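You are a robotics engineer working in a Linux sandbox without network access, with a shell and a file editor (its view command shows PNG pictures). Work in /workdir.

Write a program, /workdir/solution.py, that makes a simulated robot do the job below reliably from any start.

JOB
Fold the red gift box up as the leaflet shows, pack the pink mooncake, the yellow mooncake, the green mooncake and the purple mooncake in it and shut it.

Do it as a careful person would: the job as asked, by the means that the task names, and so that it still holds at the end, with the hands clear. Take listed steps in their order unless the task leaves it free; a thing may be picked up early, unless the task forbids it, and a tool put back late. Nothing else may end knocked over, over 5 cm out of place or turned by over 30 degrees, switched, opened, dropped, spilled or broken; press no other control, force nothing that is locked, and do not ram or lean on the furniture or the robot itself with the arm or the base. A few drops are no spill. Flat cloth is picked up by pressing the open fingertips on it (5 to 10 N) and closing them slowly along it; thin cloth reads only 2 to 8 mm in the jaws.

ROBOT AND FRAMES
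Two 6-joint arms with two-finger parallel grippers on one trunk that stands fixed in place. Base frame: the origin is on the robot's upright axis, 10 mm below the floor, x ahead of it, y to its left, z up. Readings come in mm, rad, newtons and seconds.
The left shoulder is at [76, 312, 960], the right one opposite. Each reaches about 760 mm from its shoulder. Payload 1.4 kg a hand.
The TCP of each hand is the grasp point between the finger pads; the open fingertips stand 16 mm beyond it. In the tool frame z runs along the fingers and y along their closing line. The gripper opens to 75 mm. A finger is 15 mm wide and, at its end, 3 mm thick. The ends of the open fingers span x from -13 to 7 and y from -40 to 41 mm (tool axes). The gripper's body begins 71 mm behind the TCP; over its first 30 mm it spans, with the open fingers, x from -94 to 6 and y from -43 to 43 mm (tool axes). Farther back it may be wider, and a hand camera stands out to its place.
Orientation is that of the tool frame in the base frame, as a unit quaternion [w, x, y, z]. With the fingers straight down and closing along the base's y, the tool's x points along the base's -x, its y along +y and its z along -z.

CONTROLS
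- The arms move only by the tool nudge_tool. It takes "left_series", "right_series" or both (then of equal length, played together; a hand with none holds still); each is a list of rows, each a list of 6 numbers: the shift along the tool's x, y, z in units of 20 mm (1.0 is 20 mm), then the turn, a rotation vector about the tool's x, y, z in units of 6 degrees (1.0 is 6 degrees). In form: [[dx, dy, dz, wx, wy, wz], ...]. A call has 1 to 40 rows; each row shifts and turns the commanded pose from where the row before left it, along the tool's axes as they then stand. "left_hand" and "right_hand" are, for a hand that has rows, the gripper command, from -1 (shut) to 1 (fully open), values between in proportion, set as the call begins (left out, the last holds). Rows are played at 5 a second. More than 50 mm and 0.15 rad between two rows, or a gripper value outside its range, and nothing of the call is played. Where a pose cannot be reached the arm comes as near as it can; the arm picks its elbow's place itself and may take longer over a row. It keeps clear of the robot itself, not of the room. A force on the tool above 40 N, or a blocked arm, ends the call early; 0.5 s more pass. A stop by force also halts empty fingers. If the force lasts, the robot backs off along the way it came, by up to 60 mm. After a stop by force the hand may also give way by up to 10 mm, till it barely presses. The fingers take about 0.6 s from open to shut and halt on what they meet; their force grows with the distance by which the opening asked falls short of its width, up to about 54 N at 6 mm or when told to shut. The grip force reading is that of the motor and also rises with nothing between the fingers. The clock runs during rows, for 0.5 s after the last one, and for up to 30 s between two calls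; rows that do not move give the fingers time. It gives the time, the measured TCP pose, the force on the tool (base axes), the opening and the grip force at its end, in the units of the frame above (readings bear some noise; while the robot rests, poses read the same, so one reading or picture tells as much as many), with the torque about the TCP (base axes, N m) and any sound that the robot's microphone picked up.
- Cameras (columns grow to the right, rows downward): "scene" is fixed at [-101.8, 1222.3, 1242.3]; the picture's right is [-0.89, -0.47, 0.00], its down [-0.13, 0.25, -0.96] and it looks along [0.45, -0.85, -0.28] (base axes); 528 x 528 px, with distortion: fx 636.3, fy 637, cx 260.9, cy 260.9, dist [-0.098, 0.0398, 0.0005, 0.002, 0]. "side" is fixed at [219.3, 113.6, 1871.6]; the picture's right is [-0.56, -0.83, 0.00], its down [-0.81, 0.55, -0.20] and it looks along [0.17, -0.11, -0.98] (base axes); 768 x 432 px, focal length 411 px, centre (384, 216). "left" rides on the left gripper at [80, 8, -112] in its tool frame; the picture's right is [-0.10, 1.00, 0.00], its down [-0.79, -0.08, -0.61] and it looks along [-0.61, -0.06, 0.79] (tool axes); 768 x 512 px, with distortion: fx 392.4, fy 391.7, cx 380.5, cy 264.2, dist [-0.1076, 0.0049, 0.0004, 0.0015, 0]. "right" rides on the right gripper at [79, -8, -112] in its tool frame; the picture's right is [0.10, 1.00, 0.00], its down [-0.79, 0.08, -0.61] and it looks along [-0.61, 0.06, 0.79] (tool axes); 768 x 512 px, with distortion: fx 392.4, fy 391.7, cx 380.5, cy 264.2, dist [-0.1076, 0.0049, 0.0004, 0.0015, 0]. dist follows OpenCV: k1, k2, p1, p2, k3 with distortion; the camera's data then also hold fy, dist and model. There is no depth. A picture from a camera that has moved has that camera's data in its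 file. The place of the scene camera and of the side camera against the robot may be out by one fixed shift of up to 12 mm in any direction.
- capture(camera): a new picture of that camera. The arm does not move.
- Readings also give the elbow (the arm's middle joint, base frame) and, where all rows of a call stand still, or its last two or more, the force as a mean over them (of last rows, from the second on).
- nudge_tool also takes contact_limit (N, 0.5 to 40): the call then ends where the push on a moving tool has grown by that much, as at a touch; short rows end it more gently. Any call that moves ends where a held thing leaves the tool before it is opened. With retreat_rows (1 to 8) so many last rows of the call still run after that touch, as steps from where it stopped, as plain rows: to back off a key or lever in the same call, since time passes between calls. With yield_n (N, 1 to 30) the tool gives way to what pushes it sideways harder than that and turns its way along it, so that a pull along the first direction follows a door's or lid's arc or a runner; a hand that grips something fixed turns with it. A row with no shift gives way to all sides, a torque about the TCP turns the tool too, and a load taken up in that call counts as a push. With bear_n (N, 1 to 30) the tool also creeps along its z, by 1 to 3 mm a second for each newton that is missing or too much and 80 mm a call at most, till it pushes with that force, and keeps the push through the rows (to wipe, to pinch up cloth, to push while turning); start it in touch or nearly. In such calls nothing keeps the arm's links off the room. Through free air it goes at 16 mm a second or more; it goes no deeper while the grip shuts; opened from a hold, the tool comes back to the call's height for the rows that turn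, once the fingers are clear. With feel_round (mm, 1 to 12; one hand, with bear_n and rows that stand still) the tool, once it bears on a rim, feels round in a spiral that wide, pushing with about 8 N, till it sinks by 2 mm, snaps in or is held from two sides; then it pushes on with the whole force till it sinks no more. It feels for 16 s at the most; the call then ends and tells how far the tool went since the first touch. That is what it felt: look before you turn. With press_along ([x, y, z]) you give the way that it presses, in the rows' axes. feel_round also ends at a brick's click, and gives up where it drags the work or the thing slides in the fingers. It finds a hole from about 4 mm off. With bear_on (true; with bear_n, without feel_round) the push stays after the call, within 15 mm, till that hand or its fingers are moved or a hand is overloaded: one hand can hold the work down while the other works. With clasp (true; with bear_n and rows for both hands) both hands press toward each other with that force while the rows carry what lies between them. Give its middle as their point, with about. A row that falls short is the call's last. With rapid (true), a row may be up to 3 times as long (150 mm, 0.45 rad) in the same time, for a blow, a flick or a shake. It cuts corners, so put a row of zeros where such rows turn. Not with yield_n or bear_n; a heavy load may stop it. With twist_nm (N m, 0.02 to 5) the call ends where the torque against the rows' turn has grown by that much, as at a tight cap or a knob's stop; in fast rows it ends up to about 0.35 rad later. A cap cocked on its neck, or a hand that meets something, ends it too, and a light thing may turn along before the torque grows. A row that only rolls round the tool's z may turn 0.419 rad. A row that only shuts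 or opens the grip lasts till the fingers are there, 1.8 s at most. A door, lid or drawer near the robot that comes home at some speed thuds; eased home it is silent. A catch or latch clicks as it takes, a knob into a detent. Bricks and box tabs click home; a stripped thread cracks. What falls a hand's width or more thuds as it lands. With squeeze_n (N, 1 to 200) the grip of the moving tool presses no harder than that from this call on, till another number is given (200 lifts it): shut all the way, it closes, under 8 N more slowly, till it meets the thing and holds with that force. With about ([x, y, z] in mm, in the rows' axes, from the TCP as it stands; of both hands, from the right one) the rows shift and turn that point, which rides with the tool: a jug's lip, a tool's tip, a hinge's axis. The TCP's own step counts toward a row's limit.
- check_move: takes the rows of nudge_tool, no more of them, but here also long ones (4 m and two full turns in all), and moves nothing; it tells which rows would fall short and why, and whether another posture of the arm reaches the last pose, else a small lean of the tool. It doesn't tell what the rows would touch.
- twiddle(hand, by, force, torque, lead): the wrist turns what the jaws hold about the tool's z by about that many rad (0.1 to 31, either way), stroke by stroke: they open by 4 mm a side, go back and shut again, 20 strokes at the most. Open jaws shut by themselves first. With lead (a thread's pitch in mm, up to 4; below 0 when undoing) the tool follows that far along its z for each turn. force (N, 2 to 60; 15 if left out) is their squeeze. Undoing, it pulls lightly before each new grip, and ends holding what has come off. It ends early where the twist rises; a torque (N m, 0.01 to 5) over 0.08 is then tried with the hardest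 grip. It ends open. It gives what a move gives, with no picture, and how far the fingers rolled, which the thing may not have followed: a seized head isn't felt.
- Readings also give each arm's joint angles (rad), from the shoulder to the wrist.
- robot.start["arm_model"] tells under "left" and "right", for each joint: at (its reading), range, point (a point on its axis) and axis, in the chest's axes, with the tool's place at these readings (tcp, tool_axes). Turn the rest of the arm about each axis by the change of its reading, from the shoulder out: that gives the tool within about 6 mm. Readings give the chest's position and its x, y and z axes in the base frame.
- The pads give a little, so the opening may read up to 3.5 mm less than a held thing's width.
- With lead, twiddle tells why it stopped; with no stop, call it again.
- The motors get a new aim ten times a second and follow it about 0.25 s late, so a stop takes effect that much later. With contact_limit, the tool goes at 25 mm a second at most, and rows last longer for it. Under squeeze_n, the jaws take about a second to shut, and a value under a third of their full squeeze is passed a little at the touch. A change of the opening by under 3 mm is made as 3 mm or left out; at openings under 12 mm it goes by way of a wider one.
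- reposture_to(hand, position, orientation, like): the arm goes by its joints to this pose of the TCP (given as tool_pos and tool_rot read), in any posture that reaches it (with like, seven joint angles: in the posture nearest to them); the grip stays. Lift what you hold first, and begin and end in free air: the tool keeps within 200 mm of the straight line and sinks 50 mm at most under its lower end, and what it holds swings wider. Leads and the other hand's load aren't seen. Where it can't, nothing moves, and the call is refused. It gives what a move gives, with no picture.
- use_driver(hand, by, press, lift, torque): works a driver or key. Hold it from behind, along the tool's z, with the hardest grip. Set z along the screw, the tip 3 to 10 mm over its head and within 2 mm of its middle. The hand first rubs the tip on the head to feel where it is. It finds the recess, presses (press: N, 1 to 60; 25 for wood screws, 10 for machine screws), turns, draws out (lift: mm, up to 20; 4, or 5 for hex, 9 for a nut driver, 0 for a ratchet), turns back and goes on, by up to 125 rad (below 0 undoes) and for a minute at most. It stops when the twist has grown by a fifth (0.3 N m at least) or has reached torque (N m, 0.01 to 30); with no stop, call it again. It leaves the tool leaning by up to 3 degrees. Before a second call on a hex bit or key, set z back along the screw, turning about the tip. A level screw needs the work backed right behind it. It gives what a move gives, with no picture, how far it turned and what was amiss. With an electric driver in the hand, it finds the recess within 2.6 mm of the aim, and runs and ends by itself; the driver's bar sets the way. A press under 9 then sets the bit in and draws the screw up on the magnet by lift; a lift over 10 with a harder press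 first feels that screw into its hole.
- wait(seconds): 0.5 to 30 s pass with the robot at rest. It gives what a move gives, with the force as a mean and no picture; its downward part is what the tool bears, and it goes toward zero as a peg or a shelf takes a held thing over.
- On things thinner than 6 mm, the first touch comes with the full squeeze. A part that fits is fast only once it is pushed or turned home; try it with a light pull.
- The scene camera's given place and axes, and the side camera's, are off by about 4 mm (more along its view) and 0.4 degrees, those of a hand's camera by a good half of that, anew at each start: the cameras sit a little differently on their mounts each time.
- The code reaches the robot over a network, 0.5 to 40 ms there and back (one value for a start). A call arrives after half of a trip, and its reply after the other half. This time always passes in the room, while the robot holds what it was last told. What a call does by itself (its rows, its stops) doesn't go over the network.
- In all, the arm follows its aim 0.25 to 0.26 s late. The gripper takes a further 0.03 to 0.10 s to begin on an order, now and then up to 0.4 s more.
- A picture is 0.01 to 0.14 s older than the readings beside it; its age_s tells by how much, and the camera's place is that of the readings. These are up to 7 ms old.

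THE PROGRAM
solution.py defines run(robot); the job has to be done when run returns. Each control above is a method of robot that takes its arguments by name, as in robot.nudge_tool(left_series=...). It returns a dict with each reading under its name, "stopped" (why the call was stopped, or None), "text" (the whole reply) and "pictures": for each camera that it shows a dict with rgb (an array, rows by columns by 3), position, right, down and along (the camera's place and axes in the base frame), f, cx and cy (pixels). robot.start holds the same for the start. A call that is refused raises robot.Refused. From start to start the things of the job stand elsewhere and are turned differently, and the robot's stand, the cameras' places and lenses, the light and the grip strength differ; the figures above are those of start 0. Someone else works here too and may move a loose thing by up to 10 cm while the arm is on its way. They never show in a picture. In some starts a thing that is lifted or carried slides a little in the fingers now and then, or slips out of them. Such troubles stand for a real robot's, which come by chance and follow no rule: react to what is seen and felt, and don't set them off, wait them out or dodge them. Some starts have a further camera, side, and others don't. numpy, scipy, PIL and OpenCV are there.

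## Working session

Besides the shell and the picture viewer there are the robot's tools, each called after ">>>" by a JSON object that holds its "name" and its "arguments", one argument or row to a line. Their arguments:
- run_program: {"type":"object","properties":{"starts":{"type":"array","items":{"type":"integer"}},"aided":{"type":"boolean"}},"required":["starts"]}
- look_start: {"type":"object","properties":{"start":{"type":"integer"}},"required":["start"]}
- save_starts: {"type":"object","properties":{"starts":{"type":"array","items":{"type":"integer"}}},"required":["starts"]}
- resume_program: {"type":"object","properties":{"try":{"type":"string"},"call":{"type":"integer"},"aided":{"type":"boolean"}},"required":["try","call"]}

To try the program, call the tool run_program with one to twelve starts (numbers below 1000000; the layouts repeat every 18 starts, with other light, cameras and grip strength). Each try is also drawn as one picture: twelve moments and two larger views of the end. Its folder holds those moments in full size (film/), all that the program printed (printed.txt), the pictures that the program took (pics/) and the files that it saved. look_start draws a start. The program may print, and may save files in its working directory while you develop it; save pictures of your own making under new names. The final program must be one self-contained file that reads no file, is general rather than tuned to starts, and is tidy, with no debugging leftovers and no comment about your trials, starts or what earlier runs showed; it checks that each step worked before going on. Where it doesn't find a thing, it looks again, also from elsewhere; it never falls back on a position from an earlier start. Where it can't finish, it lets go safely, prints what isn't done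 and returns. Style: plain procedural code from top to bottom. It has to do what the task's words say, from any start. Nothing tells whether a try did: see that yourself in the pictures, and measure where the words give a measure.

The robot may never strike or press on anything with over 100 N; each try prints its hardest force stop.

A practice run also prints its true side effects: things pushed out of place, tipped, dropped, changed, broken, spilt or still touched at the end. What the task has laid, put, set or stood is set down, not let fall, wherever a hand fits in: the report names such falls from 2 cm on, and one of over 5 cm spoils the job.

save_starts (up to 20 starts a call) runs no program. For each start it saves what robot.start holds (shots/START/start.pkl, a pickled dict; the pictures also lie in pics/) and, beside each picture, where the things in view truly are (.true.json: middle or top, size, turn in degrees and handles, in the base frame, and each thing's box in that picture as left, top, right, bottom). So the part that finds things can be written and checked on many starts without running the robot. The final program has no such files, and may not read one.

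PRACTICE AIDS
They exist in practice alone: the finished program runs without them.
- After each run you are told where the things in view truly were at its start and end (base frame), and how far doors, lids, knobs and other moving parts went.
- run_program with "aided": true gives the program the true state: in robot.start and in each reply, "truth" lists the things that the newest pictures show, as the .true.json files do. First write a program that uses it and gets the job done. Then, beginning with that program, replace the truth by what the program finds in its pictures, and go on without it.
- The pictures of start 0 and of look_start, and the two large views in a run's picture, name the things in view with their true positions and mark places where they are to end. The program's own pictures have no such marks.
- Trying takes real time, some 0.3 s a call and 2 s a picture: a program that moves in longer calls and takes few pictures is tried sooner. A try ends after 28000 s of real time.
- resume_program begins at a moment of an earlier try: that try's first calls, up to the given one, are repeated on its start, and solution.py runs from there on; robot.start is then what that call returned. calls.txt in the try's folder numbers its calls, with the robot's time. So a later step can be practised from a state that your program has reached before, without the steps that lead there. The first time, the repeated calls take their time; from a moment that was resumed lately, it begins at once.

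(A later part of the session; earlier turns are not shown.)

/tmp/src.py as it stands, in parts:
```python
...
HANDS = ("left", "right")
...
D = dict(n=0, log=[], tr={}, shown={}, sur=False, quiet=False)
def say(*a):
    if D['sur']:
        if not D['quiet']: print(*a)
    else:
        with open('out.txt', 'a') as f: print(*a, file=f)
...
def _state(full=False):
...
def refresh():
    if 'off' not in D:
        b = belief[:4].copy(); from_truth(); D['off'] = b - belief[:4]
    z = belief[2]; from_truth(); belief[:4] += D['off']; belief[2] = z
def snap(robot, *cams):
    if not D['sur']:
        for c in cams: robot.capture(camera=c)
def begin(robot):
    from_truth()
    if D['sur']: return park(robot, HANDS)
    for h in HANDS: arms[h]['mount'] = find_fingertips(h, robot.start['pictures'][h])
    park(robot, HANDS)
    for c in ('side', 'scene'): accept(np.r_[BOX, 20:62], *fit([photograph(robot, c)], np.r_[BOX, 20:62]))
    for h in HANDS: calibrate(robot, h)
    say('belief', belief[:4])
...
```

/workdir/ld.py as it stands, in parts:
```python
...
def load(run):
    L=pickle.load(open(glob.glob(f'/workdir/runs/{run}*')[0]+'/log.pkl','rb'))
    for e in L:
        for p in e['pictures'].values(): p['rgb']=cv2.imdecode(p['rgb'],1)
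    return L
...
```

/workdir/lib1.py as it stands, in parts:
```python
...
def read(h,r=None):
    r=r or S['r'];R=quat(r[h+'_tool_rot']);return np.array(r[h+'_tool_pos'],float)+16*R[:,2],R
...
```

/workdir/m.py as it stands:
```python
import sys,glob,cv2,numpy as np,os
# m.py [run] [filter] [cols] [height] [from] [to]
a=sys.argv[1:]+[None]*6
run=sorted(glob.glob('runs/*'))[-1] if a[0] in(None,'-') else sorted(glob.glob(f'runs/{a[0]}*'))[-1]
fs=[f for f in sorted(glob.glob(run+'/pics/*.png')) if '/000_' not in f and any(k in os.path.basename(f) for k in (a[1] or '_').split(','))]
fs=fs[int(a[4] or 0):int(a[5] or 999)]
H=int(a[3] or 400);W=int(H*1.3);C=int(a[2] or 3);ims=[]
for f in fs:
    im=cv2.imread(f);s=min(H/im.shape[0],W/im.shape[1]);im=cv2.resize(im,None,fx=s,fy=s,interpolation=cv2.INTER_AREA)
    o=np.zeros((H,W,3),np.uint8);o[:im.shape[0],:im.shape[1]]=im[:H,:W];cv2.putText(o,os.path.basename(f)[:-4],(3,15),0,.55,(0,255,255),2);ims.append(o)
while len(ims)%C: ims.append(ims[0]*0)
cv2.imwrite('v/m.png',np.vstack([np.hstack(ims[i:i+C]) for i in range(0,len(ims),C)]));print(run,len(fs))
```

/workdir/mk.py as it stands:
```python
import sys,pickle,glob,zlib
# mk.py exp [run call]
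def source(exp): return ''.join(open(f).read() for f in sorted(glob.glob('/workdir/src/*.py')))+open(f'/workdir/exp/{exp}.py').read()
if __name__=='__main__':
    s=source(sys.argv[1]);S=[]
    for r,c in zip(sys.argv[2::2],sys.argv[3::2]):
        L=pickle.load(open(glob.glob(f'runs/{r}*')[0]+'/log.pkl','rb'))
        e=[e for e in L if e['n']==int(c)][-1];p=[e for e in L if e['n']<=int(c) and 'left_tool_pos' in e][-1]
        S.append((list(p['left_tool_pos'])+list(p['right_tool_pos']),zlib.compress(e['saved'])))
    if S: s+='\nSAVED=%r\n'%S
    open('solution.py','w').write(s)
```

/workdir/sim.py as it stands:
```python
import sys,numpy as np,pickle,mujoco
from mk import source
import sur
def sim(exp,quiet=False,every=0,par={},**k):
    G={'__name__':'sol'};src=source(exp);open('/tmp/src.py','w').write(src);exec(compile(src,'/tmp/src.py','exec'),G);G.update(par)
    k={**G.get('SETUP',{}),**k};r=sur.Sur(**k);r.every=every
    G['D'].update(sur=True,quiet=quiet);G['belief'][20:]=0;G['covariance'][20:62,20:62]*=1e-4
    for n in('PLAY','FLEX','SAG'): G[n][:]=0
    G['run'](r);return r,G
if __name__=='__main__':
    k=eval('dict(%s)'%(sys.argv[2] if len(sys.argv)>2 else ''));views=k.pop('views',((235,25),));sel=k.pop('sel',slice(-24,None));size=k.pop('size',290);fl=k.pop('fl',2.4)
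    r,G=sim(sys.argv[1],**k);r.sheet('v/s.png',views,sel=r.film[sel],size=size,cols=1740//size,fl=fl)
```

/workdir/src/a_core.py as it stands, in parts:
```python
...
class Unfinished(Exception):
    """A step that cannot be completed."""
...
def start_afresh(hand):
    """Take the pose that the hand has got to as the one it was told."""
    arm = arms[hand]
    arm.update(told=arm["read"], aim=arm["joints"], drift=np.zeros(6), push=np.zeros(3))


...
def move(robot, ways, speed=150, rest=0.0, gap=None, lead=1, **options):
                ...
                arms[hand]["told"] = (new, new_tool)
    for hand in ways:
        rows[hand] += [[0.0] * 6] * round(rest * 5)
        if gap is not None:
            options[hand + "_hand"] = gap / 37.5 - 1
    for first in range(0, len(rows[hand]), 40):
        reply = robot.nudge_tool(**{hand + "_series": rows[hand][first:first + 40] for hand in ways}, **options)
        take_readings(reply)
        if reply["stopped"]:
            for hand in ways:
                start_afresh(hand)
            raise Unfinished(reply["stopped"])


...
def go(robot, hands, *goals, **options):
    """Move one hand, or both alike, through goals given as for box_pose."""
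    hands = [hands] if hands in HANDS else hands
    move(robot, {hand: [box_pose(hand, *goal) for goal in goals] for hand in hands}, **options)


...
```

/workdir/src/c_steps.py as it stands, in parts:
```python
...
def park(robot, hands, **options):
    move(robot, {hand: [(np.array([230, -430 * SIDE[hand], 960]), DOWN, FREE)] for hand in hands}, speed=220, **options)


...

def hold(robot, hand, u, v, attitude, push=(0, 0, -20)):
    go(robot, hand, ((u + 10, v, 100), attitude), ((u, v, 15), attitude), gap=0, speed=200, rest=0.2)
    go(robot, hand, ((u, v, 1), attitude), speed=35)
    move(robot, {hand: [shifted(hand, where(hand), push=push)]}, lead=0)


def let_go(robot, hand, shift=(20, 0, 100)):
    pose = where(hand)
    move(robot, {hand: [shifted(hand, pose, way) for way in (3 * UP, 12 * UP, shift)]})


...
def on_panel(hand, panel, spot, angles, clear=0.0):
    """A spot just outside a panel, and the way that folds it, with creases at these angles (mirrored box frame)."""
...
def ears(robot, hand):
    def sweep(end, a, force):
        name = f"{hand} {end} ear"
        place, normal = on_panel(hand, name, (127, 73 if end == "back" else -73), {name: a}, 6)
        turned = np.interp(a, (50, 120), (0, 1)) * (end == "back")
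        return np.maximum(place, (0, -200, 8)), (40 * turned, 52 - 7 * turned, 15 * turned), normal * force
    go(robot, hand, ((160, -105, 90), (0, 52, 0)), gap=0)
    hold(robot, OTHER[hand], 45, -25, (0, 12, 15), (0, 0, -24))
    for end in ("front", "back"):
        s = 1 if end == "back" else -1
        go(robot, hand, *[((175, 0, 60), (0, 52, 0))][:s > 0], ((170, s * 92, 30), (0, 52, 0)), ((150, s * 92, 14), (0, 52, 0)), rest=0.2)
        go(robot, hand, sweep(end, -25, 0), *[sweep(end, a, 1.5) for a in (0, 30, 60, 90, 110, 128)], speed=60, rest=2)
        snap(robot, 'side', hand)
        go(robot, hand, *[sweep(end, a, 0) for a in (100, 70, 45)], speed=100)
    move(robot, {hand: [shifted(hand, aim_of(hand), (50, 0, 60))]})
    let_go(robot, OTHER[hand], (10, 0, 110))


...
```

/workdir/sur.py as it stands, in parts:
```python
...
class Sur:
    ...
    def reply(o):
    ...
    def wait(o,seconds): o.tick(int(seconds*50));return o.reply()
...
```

View /workdir/start0/pics/000_side.png

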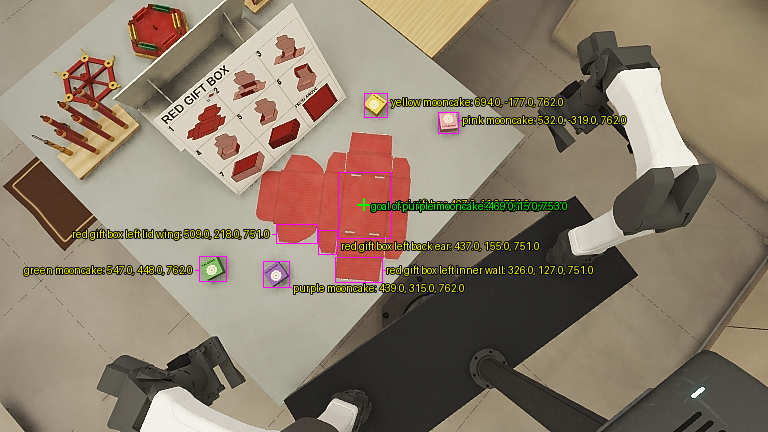

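```bash
cd /workdir && python3 - <<'E'
import re
s=open('src/c_steps.py').read()
s=s.replace("((170, s * 92, 30), (0, 52, 0)), ((150, s * 92, 14), (0, 52, 0)), rest=0.2)","((170, s * 104 - 10, 30), (0, 52, 0)), ((135, s * 104 - 10, 14), (0, 52, 0)), rest=0.2)")
open('src/c_steps.py','w').write(s)
E
cat > exp/h2.py <<'E'
SETUP=dict(pose=(390,0,-90),ang={'front wall':76,'back wall':68,'left lid wing':18})
def main(robot):
    if D['sur']: begin(robot)
    D['split']=('ears',)
    for h in ('right','left'):
        refresh();ears(robot,h);park(robot,HANDS);snap(robot,'side');D['split']=()
    snap(robot,'scene')
E
python3 sim.py h2 | tail -40 | cut -c1-170; python3 mk.py h2 034 130
```

```text
8 move r(121 -89 8)e(6 4 -2)F(5 -1 3) FW=79 RFE=13 Rf1~RFE Rf2~RFE
9 move r(127 -72 9)e(4 10 -1)F(4 0 0) FW=77 RFE=21 RGB=390,3,741/-89 Rf1~RFE Rf0~RFE
10 move r(124 -51 14)e(1 8 0)F(2 1 1) RFE=37 Rf0~RFE
11 move r(111 -34 18)e(0 4 0)F(2 0 1) RFE=56 Rf0~RFE
12 move r(91 -26 20)e(-1 3 1)F(1 0 1) RFE=82 Rf0~RFE
13 move r(77 -26 20)e(0 3 1)F(2 1 1) RFE=102 Rf0~RFE
14 move r(64 -31 19)e(0 2 -1)F(2 1 1) RFE=122 RGB=390,6,741/-89 Rf0~RFE
15 move r(84 -25 20)e(2 3 -1)F(0 0 1) RFE=86 Rf0~RFE
16 move r(105 -30 19)e(0 -1 0)F(0 -1 0) RFE=66 Rf0~RFE
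17 move r(119 -42 16)e(0 -1 0)F(1 -1 0)  
18 move r(175 0 60)e(0 2 -1)F(-1 1 1)  
19 move r(170 94 30)e(1 1 -1)F(0 0 0)  
20 move r(135 94 14)e(1 -2 -3)F(0 0 1)  
21 move r(121 89 8)e(1 0 0)F(1 0 -1) RBE=2 Rf0~RBE Rf1~RBE
22 move r(127 73 8)e(2 -2 1)F(1 0 0) BW=69 RBE=13 Rf1~RBE Rf0~RBE
23 move r(124 53 16)e(0 -1 1)F(1 1 0) RBE=35 Rf0~RBE
24 move r(111 37 23)e(-2 -4 3)F(1 0 1) RBE=60 Rf0~RBE
25 move r(91 29 26)e(-2 -4 2)F(2 0 0) BW=67 RBE=81 Rf0~RBE
26 move r(77 29 26)e(-3 -3 3)F(1 -1 1) RBE=99 Rf0~RBE
27 move r(64 34 24)e(0 3 2)F(2 -1 1) RBE=110 Rf0~RBE
28 move r(84 29 26)e(3 7 0)F(1 1 0) BW=70 RBE=80 RGB=392,9,741/-86 Rf0~RBE
29 move r(105 33 24)e(1 2 -1)F(1 0 0) BW=67 RBE=62 Rf0~RBE
30 move r(119 44 19)e(0 1 -1)F(0 -1 1)  Rf0~RBE
31 ears r(169 44 79)e(0 2 1)F(0 0 0)  
32 let_go l(63 -28 111)e(-1 1 1)F(0 0 0)  
33 park l(430 -160 220)e(0 1 -1)F(0 0 0) r(430 -160 220)e(-2 0 -1)F(-1 1 0)  
34 ears l(160 -105 90)e(1 -2 -1)F(0 0 0)  
35 hold r(45 -25 15)e(1 -2 -2)F(2 -1 -1)  
36 hold r(45 -25 1)e(2 -3 2)F(1 -2 10)  
37 hold r(47 -28 3)e(0 0 0)F(0 0 24)  
38 ears l(135 -114 14)e(0 -1 0)F(0 0 0)  
39 ears l(64 -31 19)e(0 2 0)F(2 1 1) LFE=121 Lf1~LFE Lf0~LFE
40 ears l(119 -42 16)e(0 1 1)F(0 0 0) LFE=65 RGB=393,6,741/-87 Lf0~LFE
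41 ears l(135 94 14)e(1 -3 -2)F(0 1 0)  
42 ears l(64 34 24)e(1 4 2)F(1 -1 0) LBE=108 RGB=398,2,741/-90 Lf1~LBE Lf0~LBE Lbody0~LLW Lf3~LLW
43 ears l(119 44 19)e(0 1 -1)F(0 0 -1) LBE=59 Lf0~LBE
44 ears l(169 44 79)e(0 2 0)F(0 0 -1)  
45 let_go r(62 -27 113)e(-1 2 1)F(1 0 0)  
46 park l(431 -133 220)e(-1 1 0)F(0 1 0) r(427 -193 220)e(-1 2 0)F(0 -2 0)  
END t=77 BW=67 FW=76 L=-1 LBE=59 LFE=65 LLW=18 RBE=61 RFE=66 RGB=398,1,741/-91
```

>>> {"name": "resume_program", "arguments": {
  "try": "034_start2",
  "call": 130,
  "aided": true
}}

```text
start 2: the program ran to its end; ended at 293 s after 56 calls; force stops 0; side effects: none; picture: runs/035_start2/film.png
truly, at the start (base frame, mm): red gift box middle [308.0, 19.0, 747.0], turned -83.0 degrees; pink mooncake middle [507.0, -232.0, 758.0], turned -104.0 degrees; red gift box inside top [312.0, 19.0, 749.0], turned -83.0 degrees; yellow mooncake middle [612.0, -121.0, 758.0], turned -147.0 degrees; green mooncake middle [393.0, 332.0, 758.0], turned -173.0 degrees; purple mooncake middle [520.0, 343.0, 758.0], turned 131.0 degrees; red gift box right wall top middle [326.0, -130.0, 747.0], turned to 0.0 degrees (shut 90.0, open 0.0); red gift box right outer wall middle [322.0, -98.0, 747.0], turned to 0.0 degrees (shut 90.0, open 0.0); red gift box right inner wall middle [330.0, -161.0, 747.0], turned to 0.0 degrees (shut 90.0, open 0.0); red gift box left inner wall middle [285.0, 199.0, 747.0], turned to 0.0 degrees (shut 90.0, open 0.0); red gift box left wall top middle [289.0, 168.0, 747.0], turned to 0.0 degrees (shut 90.0, open 0.0); red gift box right front ear middle [231.0, -105.0, 747.0], turned to -0.0 degrees (shut 90.0, open 0.0); red gift box left back ear middle [385.0, 143.0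, 747.0], turned to 0.0 degrees (shut 90.0, open 0.0); red gift box left outer wall middle [293.0, 136.0, 747.0], turned to 0.0 degrees (shut 90.0, open 0.0); red gift box right back ear middle [413.0, -82.0, 747.0], turned to 0.0 degrees (shut 90.0, open 0.0); red gift box front wall middle [216.0, 7.0, 747.0], turned to 0.0 degrees (shut 90.0, open 0.0)
truly, at the end (base frame, mm): red gift box middle [404.0, 19.0, 747.0], turned -70.0 degrees; pink mooncake middle [507.0, -232.0, 758.0], turned -104.0 degrees; red gift box inside top [408.0, 21.0, 749.0], turned -70.0 degrees; yellow mooncake middle [612.0, -121.0, 758.0], turned -147.0 degrees; green mooncake middle [393.0, 332.0, 758.0], turned -173.0 degrees; purple mooncake middle [520.0, 343.0, 758.0], turned 131.0 degrees; red gift box right front ear middle [391.0, -85.0, 783.0], turned to 72.0 degrees (shut 90.0, open 0.0); red gift box right wall top middle [456.0, -121.0, 747.0], turned to 0.9 degrees (shut 90.0, open 0.0); red gift box right inner wall middle [467.0, -151.0, 748.0], turned to -0.0 degrees (shut 90.0, open 0.0); red gift box right outer wall middle [445.0, -91.0, 747.0], turned to 0.0 degrees (shut 90.0, open 0.0); red gift box front wall middle [334.0, -7.0, 774.0], turned to 69.1 degrees (shut 90.0, open 0.0); red gift box right lid wing middle [510.0, -44.0, 869.0], turned to 23.2 degrees (shut 90.0, open 0.0); red gift box right back ear middle [491.0, -63.0, 778.0], turned to 38.0 degrees (shut 90.0, open 0.0); red gift box lid middle [484.0, 49.0, 866.0], turned to 5.3 degrees (shut 90.0, open 0.0); red gift box tuck flap middle [494.0, 53.0, 953.0], turned to 0.1 degrees (shut 90.0, open 0.0); red gift box left lid wing middle [444.0, 138.0, 868.0], turned to 17.5 degrees (shut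 90.0, open 0.0)
truly, parts that move: red gift box right wall top turns from 90 (shut) to 0 (open) degrees: 0 at the start, 0 to 1 on the way, 0.9 at the end; red gift box right outer wall turns from 90 (shut) to 0 (open) degrees: 0 at the start, 0 to 0 on the way, 0 at the end; red gift box right inner wall turns from 90 (shut) to 0 (open) degrees: 0 at the start, 0 to 0 on the way, -0 at the end; red gift box left inner wall turns from 90 (shut) to 0 (open) degrees: 0 at the start, 0 to 0 on the way, 0 at the end; red gift box left wall top turns from 90 (shut) to 0 (open) degrees: 0 at the start, 0 to 0.1 on the way, 0.1 at the end; red gift box right front ear turns from 90 (shut) to 0 (open) degrees: -0 at the start, -9.3 to 132.1 on the way, 72 at the end; red gift box left back ear turns from 90 (shut) to 0 (open) degrees: 0 at the start, -0.7 to 0 on the way, -0.7 at the end; red gift box left outer wall turns from 90 (shut) to 0 (open) degrees: 0 at the start, 0 to 0.6 on the way, 0.6 at the end
```

```bash
cd /workdir && ./o; python3 m.py - _ 3 380
```

```text
== runs/035_start2
131 ears r(160 -105 90)e(3 -8 -4)F(-1 -1 0) BW=68 FW=79 GM=393,332,758/-173 L=6 LLW=18 PM=507,-232,758/-104 PM=520,343,758/131 RGB=392,-2,747/-83 YM=612,-121,758/-147 
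132 hold l(45 -25 15)e(3 -1 -2)F(0 0 1)  
133 hold l(45 -25 1)e(2 1 1)F(0 0 3)  
134 hold l(47 -25 2)e(5 -5 -5)F(-2 2 19)  
135 move r(170 -114 30)e(-2 -5 0)F(0 0 0)  
136 move r(135 -114 14)e(0 -3 -2)F(0 0 1)  
137 move r(121 -88 8)e(5 5 -1)F(4 -2 2) RFE=14 
138 move r(127 -72 9)e(0 6 0)F(-1 -3 1) RFE=25 
139 move r(124 -50 13)e(0 4 0)F(0 -3 1) RFE=39 
140 move r(111 -33 16)e(-1 1 1)F(1 -1 1) RFE=62 
141 move r(91 -25 18)e(-2 0 1)F(1 -2 1) RFE=89 
142 move r(77 -25 18)e(-2 -3 -1)F(2 3 -1) FW=76 RFE=111 
143 move r(64 -30 17)e(-2 -4 -1)F(2 2 0) FW=74 RFE=132 
146 move r(84 -24 18)e(0 4 0)F(0 -2 1) RFE=95 
147 move r(105 -29 17)e(0 -1 -2)F(-1 0 1) RFE=73 
148 move r(119 -41 15)e(-1 -3 -4)F(0 1 -1)  
149 move r(175 0 60)e(0 7 -1)F(-1 -2 2)  
150 move r(170 94 30)e(2 4 0)F(0 -4 0)  
151 move r(135 94 14)e(-2 -3 -7)F(0 5 -2)  
152 move r(121 89 8)e(1 -3 -6)F(1 4 -1) RBE=2 
153 move r(127 73 8)e(-2 -6 -4)F(0 4 -1) BW=77 RBE=12 
154 move r(124 53 16)e(-1 -3 -4)F(2 3 -2) RBE=34 
155 move r(111 37 22)e(-3 -5 0)F(2 3 -1) RBE=65 
156 move r(91 29 25)e(6 -7 -5)F(3 3 -4) BW=84 RBE=76 
157 move r(77 29 25)e(16 2 -8)F(6 4 -3) BW=90 RBE=71 RGB=401,10,748/-74t1 RLW=15 
158 move r(64 33 23)e(1 6 -2)F(-1 1 -1) BW=78 RBE=38 RFE=77 RGB=406,19,747/-69 
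161 move r(84 28 26)e(2 6 0)F(0 -1 0) FW=71 RFE=71 
162 move r(105 33 24)e(1 5 -1)F(0 -2 1) FW=69 
163 move r(119 44 19)e(2 6 -1)F(0 -3 0)  
164 ears r(169 44 79)e(0 6 -2)F(1 0 -1)  
165 let_go l(72 -24 106)e(-4 3 1)F(-1 -1 -2)  
168 ears l(160 -105 90)e(124 37 53)F(1 2 0)  
169 hold r(45 -25 15)e(2 -1 -1)F(0 0 1) RLW=23 
170 hold r(45 -25 1)e(1 0 0)F(1 0 1)  
171 hold r(47 -26 1)e(1 -4 -5)F(-1 1 20)  
172 ears l(135 -114 14)e(146 49 130)F(2 2 1)  
173 ears l(64 -33 23)e(132 35 116)F(1 0 2)  
176 ears l(119 -44 19)e(132 47 135)F(-1 2 1)  
177 ears l(135 94 14)e(116 49 152)F(1 0 1)  
178 ears l(64 30 18)e(115 44 124)F(-1 1 1)  
181 ears l(119 41 15)e(128 41 135)F(-1 -3 -1)  
182 ears l(169 41 75)e(95 53 150)F(0 0 0)  
183 let_go r(58 -31 106)e(-2 4 -1)F(-1 0 -1)  
END t=0 BW=77 FW=69 GM=393,332,758/-173 L=5 LBE=-1 LFE=-1 LLW=18 LOW=1 PM=507,-232,758/-104 PM=520,343,758/131 RBE=38 RFE=72 RGB=404,19,747/-70 RLW=23 RWT=1 YM=612,-121,758/-147
runs/035_start2 12
```

View /workdir/v/m.png

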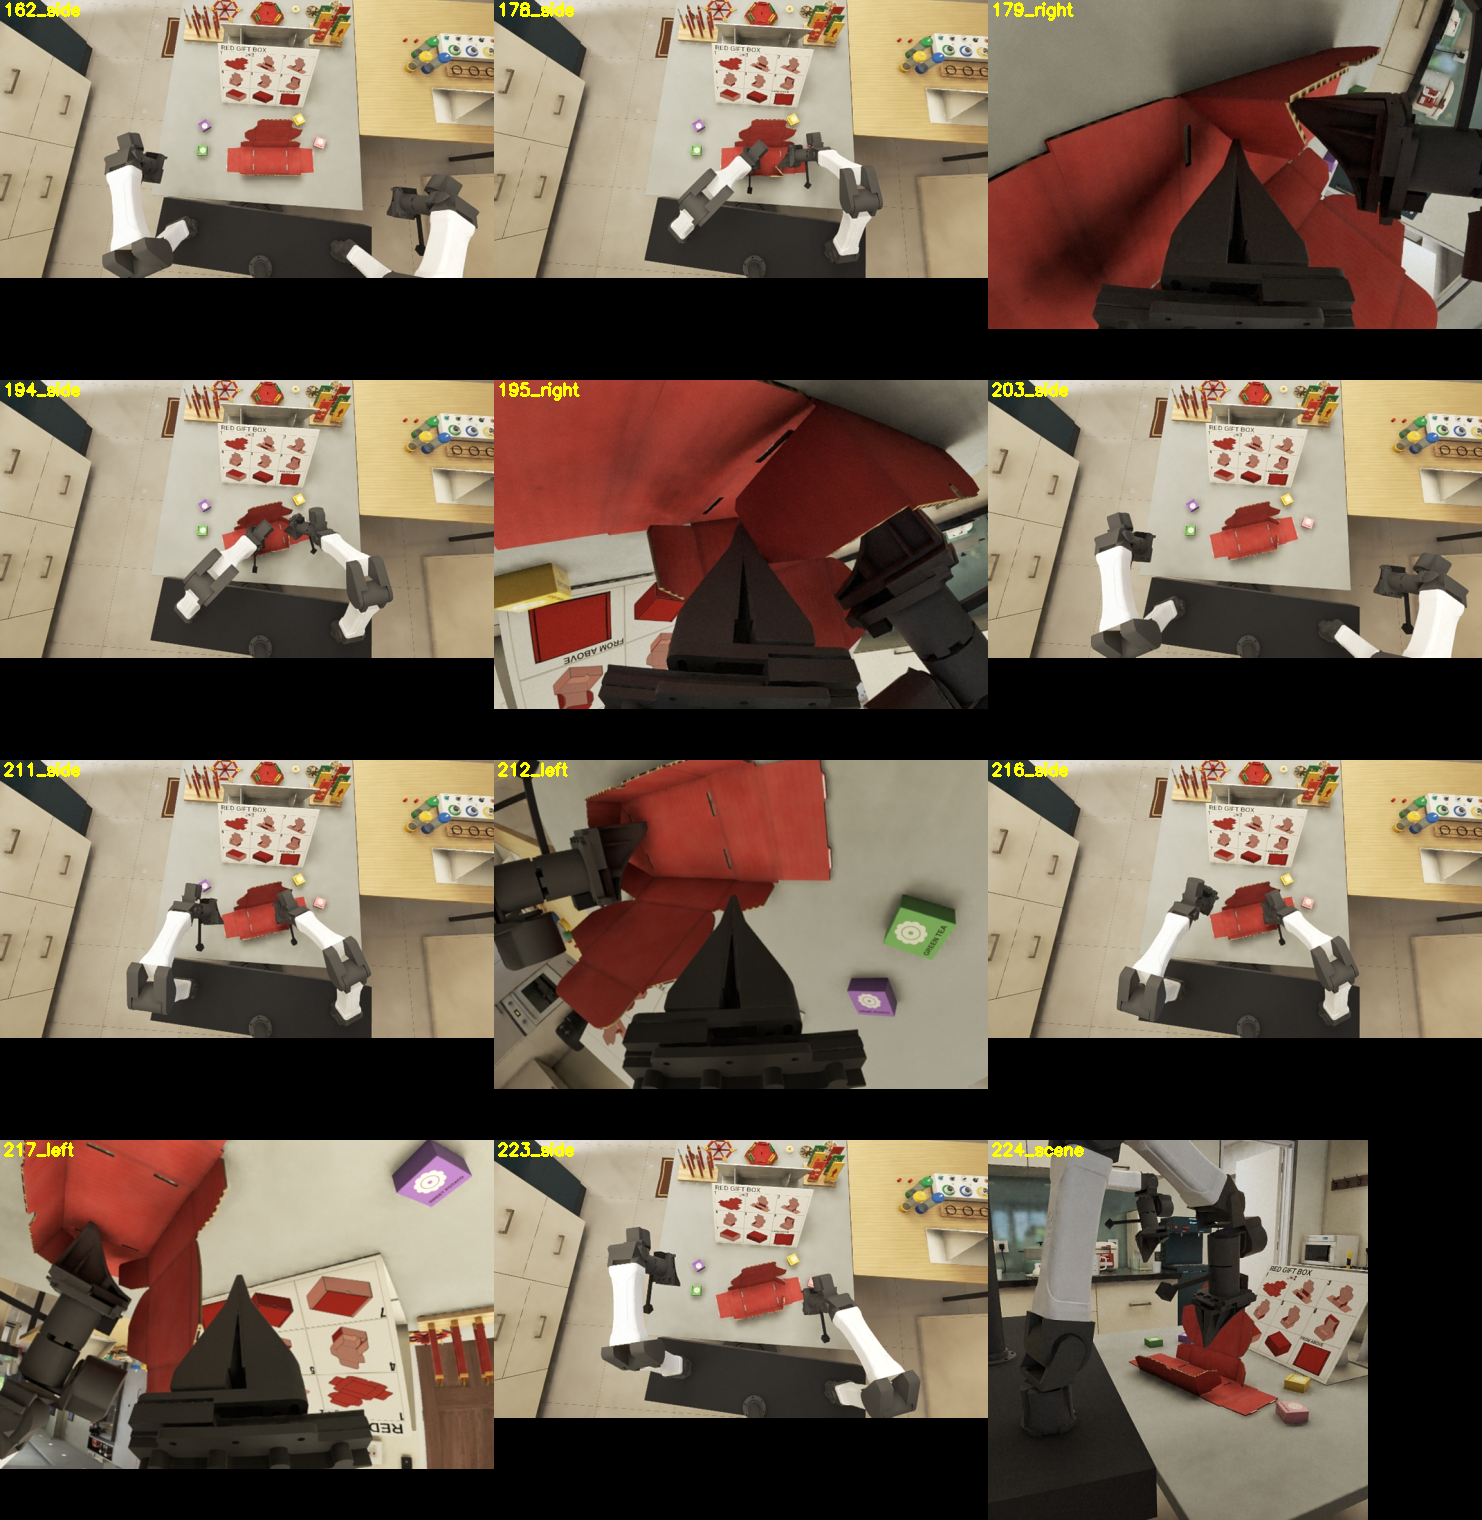

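```bash
cd /workdir && ./o - xxx | sed -n 33,38p; python3 - <<'E'
import pickle
L=pickle.load(open('runs/035_start2/log.pkl','rb'))
for e in L:
    if e['n'] in (165,166,168): print(e['n'],e['text'][:900],'\n')
E
tail -30 runs/035_start2/calls.txt | cut -c1-200 | head -14
```

```text
166 park l(444 -106 214)e(-1 1 -4)F(0 -1 -1) r(409 -215 214)e(-6 4 3)F(1 1 1)  
168 ears l(160 -105 90)e(124 37 53)F(1 2 0)  
169 hold r(45 -25 15)e(2 -1 -1)F(0 0 1) RLW=23 
170 hold r(45 -25 1)e(1 0 0)F(1 0 1)  
171 hold r(47 -26 1)e(1 -4 -5)F(-1 1 20)  
172 ears l(135 -114 14)e(146 49 130)F(2 2 1)  
165 t: 259.4
left_tool_pos: [355.8, 56.4, 878.5]
left_tool_rot: [0.149, -0.106, 0.978, -0.102]
left_contact_force: [-0.6, -1.1, -1.6]
left_wrist_torque: [0.03, -0.04, 0.01]
left_finger_gap: 0.0
left_gripper_force: 35.1
left_joint angles: [0.625, 0.279, 0.0, 1.934, 0.567, 1.618, 0.831]
left_elbow: [135.1, 246.0, 1214.1]
right_tool_pos: [452.8, -176.0, 838.0]
right_tool_rot: [-0.026, -0.051, 0.906, 0.42]
right_contact_force: [-0.7, 0.7, -1.2]
right_wrist_torque: [0.01, 0.0, -0.02]
right_finger_gap: 0.0
right_gripper_force: 40.4
right_joint angles: [0.007, 0.922, 0.0, 1.302, 1.051, 0.709, -0.169]
right_elbow: [290.2, -299.1, 1120.0]
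left joints allow a turn about the tool's z of: [2.967, -1.222]
chest position: [0.0, -0.1, 960.0]
chest axes: [[1.0, 0.0, 0.0], [0.0, 1.0, 0.0], [0.0, 0.0, 1.0]] 

166 t: 262.1
left_tool_pos: [229.5, 427.7, 973.5]
left_tool_rot: [0.013, -0.044, 0.999, 0.008]
left_contact_force: [-1.3, -0.6, -0.8]
left_wrist_torque: [-0.08, -0.08, 0.01]
left_finger_gap: 0.0
left_gripper_force: 35.2
left_joint angles: [-0.552, -0.11, 0.0, 1.951, 1.269, 1.573, -0.464]
left_elbow: [52.0, 294.9, 1222.0]
right_tool_pos: [225.4, -432.6, 982.6]
right_tool_rot: [0.003, 0.021, 0.999, -0.024]
right_contact_force: [1.1, -1.0, 0.7]
right_wrist_torque: [0.02, -0.04, -0.04]
right_finger_gap: 0.0
right_gripper_force: 40.1
right_joint angles: [-0.545, -0.115, 0.0, 1.923, 1.304, 1.609, -0.504]
right_elbow: [50.8, -295.1, 1221.9]
left joints allow a turn about the tool's z of: [1.571, -2.793]
right joints allow a turn about the tool's z of: [2.793, -1.571]
chest position: [-0.1, -0.0, 960.0]
chest axes: [[1.0, 0.0, 0.0001], [0.0, 1.0, -0.0001], [-0.0001, 0.0001, 1.0]] 

168 t: 264.1
left_tool_pos: [236.9, 266.6, 907.6]
left_tool_rot: [0.057, -0.115, 0.959, -0.252]
left_contact_force: [1.9, 1.6, -0.3]
left_wrist_torque: [0.05, 0.06, -0.05]
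left_finger_gap: 0.0
left_gripper_force: 34.8
left_joint angles: [-0.284, -0.223, 0.0, 2.398, 0.934, 1.049, -0.037]
left_elbow: [23.0, 289.0, 1217.0]
left hand out of reach, approached as far as the arm can: row 7 (row 7: the arm would meet the robot's body; short by 21.0 mm and 0.07 rad)
right_tool_pos: [221.8, -436.1, 983.2]
right_tool_rot: [-0.005, 0.013, 0.999, -0.032]
right_contact_force: [1.5, -0.8, 0.2]
right_wrist_torque: [0.01, -0.04, -0.01]
right_finger_gap: 0.0
right_gripper_force: 40.1
right_joint angles: [-0.548, -0.117, 0.0, 1.927, 1.309, 1.63, -0.522]
right_elbow: [51.0, -294.1, 1222.2]
left joints allow a turn about the tool's z of: [0.0, -2.269]
chest position: [0.0, -0.1, 960.0]
chest axes: [[1.0, 0.0, 0. 

157 250.1 s nudge_tool
158 253.0 s nudge_tool
159 253.0 s capture
160 253.0 s capture
161 254.2 s nudge_tool
162 255.3 s nudge_tool
163 256.2 s nudge_tool
164 257.3 s nudge_tool
165 259.4 s nudge_tool
166 262.1 s nudge_tool
167 262.1 s capture
168 264.1 s nudge_tool
169 268.0 s nudge_tool
170 268.9 s nudge_tool
```

```bash
cd /workdir && python3 - <<'E'
s=open('src/a_core.py').read()
s=s.replace('''        if reply["stopped"]:
            for hand in ways:
                start_afresh(hand)
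            raise Unfinished(reply["stopped"])''','''        if reply["stopped"] or "out of reach" in reply["text"]:
            for hand in ways:
                start_afresh(hand)
            raise Unfinished(reply["stopped"] or "a hand could not get to where it was sent")''')
open('src/a_core.py','w').write(s)
s=open('src/c_steps.py').read()
s=s.replace('''def hold(robot, hand, u, v, attitude, push=(0, 0, -20)):
    go(robot, hand, ((u + 10, v, 100), attitude), ((u, v, 15), attitude), gap=0, speed=200, rest=0.2)''','''def hold(robot, hand, u, v, attitude, push=(0, 0, -20), gap=0):
    go(robot, hand, ((u + 10, v, 100), attitude), ((u, v, 15), attitude), gap=gap, speed=200, rest=0.2)''')
open('src/c_steps.py','w').write(s)
E
cat > exp/h3.py <<'E'
SETUP=dict(pose=(390,0,-90),ang={'front wall':76,'back wall':68,'left lid wing':18})
def main(robot):
    if D['sur']: begin(robot)
    refresh();hand='right';name='front wall'
    def face(a, force):
        place, normal = on_panel(hand, name, (45, -110), {name: a}, 3)
        return place, (90, 30, np.interp(a, (80, 140), (20, 5))), normal * force
    go(robot, hand, ((75, -125, 90), (90,25,20)), gap=0)
    hold(robot, 'left', 60, 28, (90, 40, 0), (0, 0, -22), 30)
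    go(robot,hand,face(55,0),face(70,1),face(100,5),face(135,6),speed=60)
    for a,f in((145,8),(152,11),(160,14),(167,17),(172,20),(176,24)): go(robot,hand,face(a,f),rest=.4)
    snap(robot,'left','right')
    go(robot,hand,face(176,24),rest=3)
    go(robot, hand,face(165,6), *[face(a, 0) for a in (150,125, 100, 75, 60)], ((55, -105, 90), (90,25,20)), speed=100)
    let_go(robot,'left',(100,0,120));park(robot,HANDS)
    for i in range(4):
        snap(robot,'side');say(_state(True));robot.wait(seconds=10)
E
python3 mk.py h3 034 130
```

```text
(no output)
```

>>> {"name": "resume_program", "arguments": {
  "try": "034_start2",
  "call": 130,
  "aided": true
}}

```text
start 2: the program ran to its end; ended at 294 s after 25 calls; force stops 0; side effects: none; picture: runs/036_start2/film.png
truly, at the start (base frame, mm): red gift box middle [308.0, 19.0, 747.0], turned -83.0 degrees; pink mooncake middle [507.0, -232.0, 758.0], turned -104.0 degrees; red gift box inside top [312.0, 19.0, 749.0], turned -83.0 degrees; yellow mooncake middle [612.0, -121.0, 758.0], turned -147.0 degrees; green mooncake middle [393.0, 332.0, 758.0], turned -173.0 degrees; purple mooncake middle [520.0, 343.0, 758.0], turned 131.0 degrees; red gift box right wall top middle [326.0, -130.0, 747.0], turned to 0.0 degrees (shut 90.0, open 0.0); red gift box right outer wall middle [322.0, -98.0, 747.0], turned to 0.0 degrees (shut 90.0, open 0.0); red gift box right inner wall middle [330.0, -161.0, 747.0], turned to 0.0 degrees (shut 90.0, open 0.0); red gift box left inner wall middle [285.0, 199.0, 747.0], turned to 0.0 degrees (shut 90.0, open 0.0); red gift box left wall top middle [289.0, 168.0, 747.0], turned to 0.0 degrees (shut 90.0, open 0.0); red gift box right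 front ear middle [231.0, -105.0, 747.0], turned to -0.0 degrees (shut 90.0, open 0.0); red gift box left back ear middle [385.0, 143.0, 747.0], turned to 0.0 degrees (shut 90.0, open 0.0); red gift box left outer wall middle [293.0, 136.0, 747.0], turned to 0.0 degrees (shut 90.0, open 0.0); red gift box right back ear middle [413.0, -82.0, 747.0], turned to 0.0 degrees (shut 90.0, open 0.0); red gift box front wall middle [216.0, 7.0, 747.0], turned to 0.0 degrees (shut 90.0, open 0.0)
truly, at the end (base frame, mm): red gift box middle [392.0, -2.0, 747.0], turned -83.0 degrees; pink mooncake middle [507.0, -232.0, 758.0], turned -104.0 degrees; red gift box inside top [396.0, -2.0, 749.0], turned -83.0 degrees; yellow mooncake middle [612.0, -121.0, 758.0], turned -147.0 degrees; green mooncake middle [393.0, 332.0, 758.0], turned -173.0 degrees; purple mooncake middle [520.0, 343.0, 758.0], turned 131.0 degrees; red gift box left inner wall middle [369.0, 178.0, 747.0], turned to 0.0 degrees (shut 90.0, open 0.0); red gift box right front ear middle [331.0, -125.0, 772.0], turned to -0.6 degrees (shut 90.0, open 0.0); red gift box left wall top middle [373.0, 146.0, 747.0], turned to 0.1 degrees (shut 90.0, open 0.0); red gift box right inner wall middle [416.0, -183.0, 748.0], turned to -0.0 degrees (shut 90.0, open 0.0); red gift box left front ear middle [302.0, 100.0, 772.0], turned to -0.6 degrees (shut 90.0, open 0.0); red gift box right wall top middle [412.0, -151.0, 747.0], turned to 0.9 degrees (shut 90.0, open 0.0); red gift box left outer wall middle [377.0, 114.0, 747.0], turned to 0.0 degrees (shut 90.0, open 0.0); red gift box left lid wing middle [477.0, 107.0, 864.0], turned to 17.5 degrees (shut 90.0, open 0.0); red gift box right outer wall middle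 [407.0, -119.0, 747.0], turned to 0.0 degrees (shut 90.0, open 0.0); red gift box left back ear middle [452.0, 120.0, 773.0], turned to -0.7 degrees (shut 90.0, open 0.0)
truly, parts that move: red gift box right wall top turns from 90 (shut) to 0 (open) degrees: 0 at the start, 0 to 0.9 on the way, 0.9 at the end; red gift box right outer wall turns from 90 (shut) to 0 (open) degrees: 0 at the start, 0 to 0 on the way, 0 at the end; red gift box right inner wall turns from 90 (shut) to 0 (open) degrees: 0 at the start, 0 to 0 on the way, -0 at the end; red gift box left inner wall turns from 90 (shut) to 0 (open) degrees: 0 at the start, 0 to 0 on the way, 0 at the end; red gift box left wall top turns from 90 (shut) to 0 (open) degrees: 0 at the start, 0 to 0.1 on the way, 0.1 at the end; red gift box right front ear turns from 90 (shut) to 0 (open) degrees: -0 at the start, -0.6 to -0 on the way, -0.6 at the end; red gift box left back ear turns from 90 (shut) to 0 (open) degrees: 0 at the start, -0.7 to 0 on the way, -0.7 at the end; red gift box left outer wall turns from 90 (shut) to 0 (open) degrees: 0 at the start, 0 to 0 on the way, 0 at the end
```

```bash
cd /workdir && ./o
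```

```text
== runs/036_start2
131 main r(75 -125 90)e(5 -6 -5)F(1 -1 0) BW=68 FW=79 GM=393,332,758/-173 L=6 LLW=18 PM=507,-232,758/-104 PM=520,343,758/131 RGB=392,-2,747/-83 YM=612,-121,758/-147 
132 hold l(60 28 15)e(4 -3 -3)F(0 0 1)g30.0/0  
133 hold l(60 28 1)e(2 0 1)F(0 0 3)g30.0/1  
134 hold l(62 28 2)e(5 -4 -6)F(-2 3 17)g30.0/0  
135 main r(45 -34 36)e(5 24 0)F(0 -2 0)  
136 main r(45 -28 30)e(11 14 -8)F(0 -2 0)  
137 main r(45 -25 25)e(13 10 -15)F(0 -1 1)  
138 main r(45 -22 20)e(15 4 -18)F(1 -3 3)  
139 main r(45 -20 14)e(15 1 -15)F(1 -3 11)  
140 main r(45 -19 11)e(15 -1 -11)F(1 -3 16)  
141 main r(45 -19 7)e(15 -4 -9)F(1 -2 24)  
144 main r(45 -19 7)e(15 -4 -9)F(2 -2 24)  
145 main r(55 -105 90)e(-7 5 4)F(0 0 -2) FW=63 
146 let_go l(168 23 115)e(-2 7 2)F(0 0 0)g30.0/0  
BW=68 FW=63 GM=393,332,758/-173 L=6 LBE=-1 LFE=-1 LLW=18 PM=507,-232,758/-104 PM=520,343,758/131 RBE=-1 RFE=-1 RGB=392,-2,747/-83 RWT=1 TF=1 YM=612,-121,758/-147
BW=68 FW=63 GM=393,332,758/-173 L=6 LBE=-1 LFE=-1 LLW=18 PM=507,-232,758/-104 PM=520,343,758/131 RBE=-1 RFE=-1 RGB=392,-2,747/-83 RWT=1 TF=1 YM=612,-121,758/-147
BW=68 FW=63 GM=393,332,758/-173 L=6 LBE=-1 LFE=-1 LLW=18 PM=507,-232,758/-104 PM=520,343,758/131 RBE=-1 RFE=-1 RGB=392,-2,747/-83 RWT=1 TF=1 YM=612,-121,758/-147
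BW=68 FW=63 GM=393,332,758/-173 L=6 LBE=-1 LFE=-1 LLW=18 PM=507,-232,758/-104 PM=520,343,758/131 RBE=-1 RFE=-1 RGB=392,-2,747/-83 RWT=1 TF=1 YM=612,-121,758/-147
END t=294 BW=68 FW=63 GM=393,332,758/-173 L=6 LBE=-1 LFE=-1 LLW=18 PM=507,-232,758/-104 PM=520,343,758/131 RBE=-1 RFE=-1 RGB=392,-2,747/-83 RWT=1 TF=1 YM=612,-121,758/-147
```

```bash
cd /workdir && sed -i 's/(45, -110)/(45, -104)/; s/go(robot,hand,face(55,0),face(70,1),face(100,5),face(135,6),speed=60)/for g in (face(55,0),face(75,0),face(100,1.5),face(120,3),face(135,5)): go(robot,hand,g,speed=60)/' exp/h3.py && python3 mk.py h3 034 130
```

```text
(no output)
```

>>> {"name": "resume_program", "arguments": {
  "try": "034_start2",
  "call": 130,
  "aided": true
}}

```text
start 2: the program ran to its end; ended at 296 s after 29 calls; force stops 0; side effects: none; picture: runs/037_start2/film.png
truly, at the start (base frame, mm): red gift box middle [308.0, 19.0, 747.0], turned -83.0 degrees; pink mooncake middle [507.0, -232.0, 758.0], turned -104.0 degrees; red gift box inside top [312.0, 19.0, 749.0], turned -83.0 degrees; yellow mooncake middle [612.0, -121.0, 758.0], turned -147.0 degrees; green mooncake middle [393.0, 332.0, 758.0], turned -173.0 degrees; purple mooncake middle [520.0, 343.0, 758.0], turned 131.0 degrees; red gift box right wall top middle [326.0, -130.0, 747.0], turned to 0.0 degrees (shut 90.0, open 0.0); red gift box right outer wall middle [322.0, -98.0, 747.0], turned to 0.0 degrees (shut 90.0, open 0.0); red gift box right inner wall middle [330.0, -161.0, 747.0], turned to 0.0 degrees (shut 90.0, open 0.0); red gift box left inner wall middle [285.0, 199.0, 747.0], turned to 0.0 degrees (shut 90.0, open 0.0); red gift box left wall top middle [289.0, 168.0, 747.0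], turned to 0.0 degrees (shut 90.0, open 0.0); red gift box right front ear middle [231.0, -105.0, 747.0], turned to -0.0 degrees (shut 90.0, open 0.0); red gift box left back ear middle [385.0, 143.0, 747.0], turned to 0.0 degrees (shut 90.0, open 0.0); red gift box left outer wall middle [293.0, 136.0, 747.0], turned to 0.0 degrees (shut 90.0, open 0.0); red gift box right back ear middle [413.0, -82.0, 747.0], turned to 0.0 degrees (shut 90.0, open 0.0); red gift box front wall middle [216.0, 7.0, 747.0], turned to 0.0 degrees (shut 90.0, open 0.0)
truly, at the end (base frame, mm): red gift box middle [392.0, -2.0, 747.0], turned -83.0 degrees; pink mooncake middle [507.0, -232.0, 758.0], turned -104.0 degrees; red gift box inside top [396.0, -2.0, 749.0], turned -83.0 degrees; yellow mooncake middle [612.0, -121.0, 758.0], turned -147.0 degrees; green mooncake middle [393.0, 332.0, 758.0], turned -173.0 degrees; purple mooncake middle [520.0, 343.0, 758.0], turned 131.0 degrees; red gift box left inner wall middle [369.0, 178.0, 747.0], turned to 0.0 degrees (shut 90.0, open 0.0); red gift box right front ear middle [326.0, -118.0, 777.0], turned to -43.8 degrees (shut 90.0, open 0.0); red gift box left wall top middle [373.0, 146.0, 747.0], turned to 0.1 degrees (shut 90.0, open 0.0); red gift box right inner wall middle [416.0, -183.0, 748.0], turned to -0.0 degrees (shut 90.0, open 0.0); red gift box left front ear middle [298.0, 92.0, 777.0], turned to -43.8 degrees (shut 90.0, open 0.0); red gift box right wall top middle [412.0, -151.0, 747.0], turned to 0.9 degrees (shut 90.0, open 0.0); red gift box left outer wall middle [377.0, 114.0, 747.0], turned to 0.0 degrees (shut 90.0, open 0.0); red gift box left lid wing middle [477.0, 107.0, 864.0], turned to 17.5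 degrees (shut 90.0, open 0.0); red gift box right outer wall middle [408.0, -119.0, 747.0], turned to 0.0 degrees (shut 90.0, open 0.0); red gift box left back ear middle [452.0, 120.0, 773.0], turned to -0.7 degrees (shut 90.0, open 0.0)
truly, parts that move: red gift box right wall top turns from 90 (shut) to 0 (open) degrees: 0 at the start, 0 to 0.9 on the way, 0.9 at the end; red gift box right outer wall turns from 90 (shut) to 0 (open) degrees: 0 at the start, 0 to 0 on the way, 0 at the end; red gift box right inner wall turns from 90 (shut) to 0 (open) degrees: 0 at the start, 0 to 0 on the way, -0 at the end; red gift box left inner wall turns from 90 (shut) to 0 (open) degrees: 0 at the start, 0 to 0 on the way, 0 at the end; red gift box left wall top turns from 90 (shut) to 0 (open) degrees: 0 at the start, 0 to 0.1 on the way, 0.1 at the end; red gift box right front ear turns from 90 (shut) to 0 (open) degrees: -0 at the start, -78.9 to -0 on the way, -43.8 at the end; red gift box left back ear turns from 90 (shut) to 0 (open) degrees: 0 at the start, -0.7 to 0 on the way, -0.7 at the end; red gift box left outer wall turns from 90 (shut) to 0 (open) degrees: 0 at the start, 0 to 0 on the way, 0 at the end
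```

```bash
cd /workdir && ./o | cut -c1-100
```

```text
== runs/037_start2
131 main r(75 -125 90)e(5 -6 -4)F(1 -1 0) BW=68 FW=79 GM=393,332,758/-173 L=6 LLW=18 PM=507,-232,758
132 hold l(60 28 15)e(3 -2 -3)F(0 0 1)g30.0/0  
133 hold l(60 28 1)e(2 0 1)F(0 1 4)g30.0/1  
134 hold l(62 27 2)e(5 -4 -6)F(-3 2 16)g30.0/0  
135 main r(45 -90 32)e(2 -5 -3)F(1 -2 0)  
136 main r(45 -77 39)e(-2 -1 -1)F(0 -2 0)  
137 main r(45 -60 41)e(0 1 -2)F(1 -4 0) FW=98 
138 main r(45 -47 37)e(0 1 -1)F(0 -5 1) FW=118 
139 main r(45 -38 32)e(0 2 -3)F(0 -5 2) FW=135 
140 main r(45 -33 27)e(1 -1 0)F(1 -7 8) FW=138 LFE=-7 RFE=-7 
141 main r(45 -30 23)e(2 -4 0)F(2 -7 13) FW=143 LFE=-18 RFE=-18 
142 main r(45 -28 18)e(2 -5 2)F(1 -7 17) FW=148 LFE=-29 RFE=-29 
143 main r(45 -26 13)e(2 -5 1)F(1 -6 19) FW=157 LFE=-61 RFE=-61 
144 main r(45 -25 10)e(1 -6 1)F(1 -5 24) FW=161 LFE=-77 RFE=-77 
145 main r(45 -24 7)e(2 -10 -1)F(1 -4 28)  
148 main r(45 -24 7)e(2 -10 -1)F(1 -3 27)  
149 main r(55 -105 90)e(-7 5 5)F(-1 0 -1) FW=95 LFE=-44 RFE=-44 
150 let_go l(168 22 115)e(-1 6 0)F(0 1 0)g30.0/0  
BW=68 FW=95 GM=393,332,758/-173 L=6 LBE=-1 LFE=-44 LLW=18 PM=507,-232,758/-104 PM=520,343,758/131 RB
BW=68 FW=95 GM=393,332,758/-173 L=6 LBE=-1 LFE=-44 LLW=18 PM=507,-232,758/-104 PM=520,343,758/131 RB
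BW=68 FW=95 GM=393,332,758/-173 L=6 LBE=-1 LFE=-44 LLW=18 PM=507,-232,758/-104 PM=520,343,758/131 RB
BW=68 FW=95 GM=393,332,758/-173 L=6 LBE=-1 LFE=-44 LLW=18 PM=507,-232,758/-104 PM=520,343,758/131 RB
END t=296 BW=68 FW=95 GM=393,332,758/-173 L=6 LBE=-1 LFE=-44 LLW=18 PM=507,-232,758/-104 PM=520,343,
```

```bash
cd /workdir
./o 033 | tail -22 | cut -c1-150; ./o 034 | grep BW | cut -c1-150
```

```text
102 curl r(45 -87 4)e(-1 -1 -3)F(0 -5 15)g67.4/9 FW=6 
103 curl r(45 -87 6)e(-1 -1 -3)F(0 -5 14)g67.2/8 FW=9 
104 curl r(45 -86 7)e(-1 -1 -4)F(1 -3 14)g67.2/7 FW=12 
105 curl r(45 -86 9)e(-1 -1 -4)F(0 -3 15)g67.0/6 FW=15 
106 curl r(45 -86 10)e(-2 4 -6)F(0 0 13)g49.2/0 FW=2 
107 curl r(45 -86 11)e(-1 1 -5)F(1 -1 10)g55.0/0  
108 let_go r(44 -110 56)e(0 0 0)F(-1 1 -1)g55.2/0  
109 curl r(45 -91 14)e(2 0 -2)F(0 1 0)  
110 curl r(44 -91 -1)e(1 1 2)F(0 0 5)  
111 curl r(45 -89 1)e(0 -2 -2)F(-2 4 13)  
112 curl r(45 -89 1)e(-2 -1 -2)F(0 0 15)  
113 curl r(45 -89 1)e(-2 -1 -2)F(0 -4 14)  
114 curl r(45 -89 1)e(-2 1 -2)F(1 -2 15)g68.6/9  
115 curl r(45 -86 4)e(-1 -1 -3)F(0 -4 15)g68.4/8 FW=8 
116 curl r(45 -86 6)e(-1 -2 -3)F(-1 -3 14)g68.2/8 FW=10 
117 curl r(45 -85 8)e(-1 -1 -3)F(-1 -4 15)g68.0/6 FW=13 
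118 curl r(45 -85 9)e(-2 -1 -4)F(-1 -3 15)g68.0/6 FW=15 
119 curl r(45 -85 11)e(-2 -2 -5)F(0 -3 15)g63.4/8  
120 curl r(45 -82 11)e(-1 -3 -5)F(-1 -6 15)g63.2/8 FW=20 
121 curl r(45 -82 12)e(-1 -6 -3)F(-1 -2 11)g68.8/0 FW=4 
122 let_go r(44 -113 59)e(-1 0 -2)F(-2 2 -1)g69.2/0  
END t=0 BW=72 FW=4 GM=393,332,758/-173 L=6 LBE=-1 LLW=17 PM=507,-232,758/-104 PM=520,343,758/131 RBE=-1 RFE=1 RGB=388,-2,747/-87 RWT=1 TF=1 YM=612,-12
84 curl r(45 -91 14)e(-1 -2 -3)F(-1 0 1) BW=73 GM=393,332,758/-173 L=6 LLW=17 PM=507,-232,758/-104 PM=520,343,758/131 RGB=388,-3,747/-87 YM=612,-121,7
103 curl r(45 -76 22)e(0 -7 -12)F(0 -5 22)g54.2/15 BW=68 FW=41 
END t=0 BW=66 FW=79 GM=393,332,758/-173 L=2 LBE=-1 LFE=-1 LLW=18 PM=507,-232,758/-104 PM=520,343,758/131 RBE=-1 RGB=397,5,747/-78 RWT=1 TF=1 YM=612,-1
```

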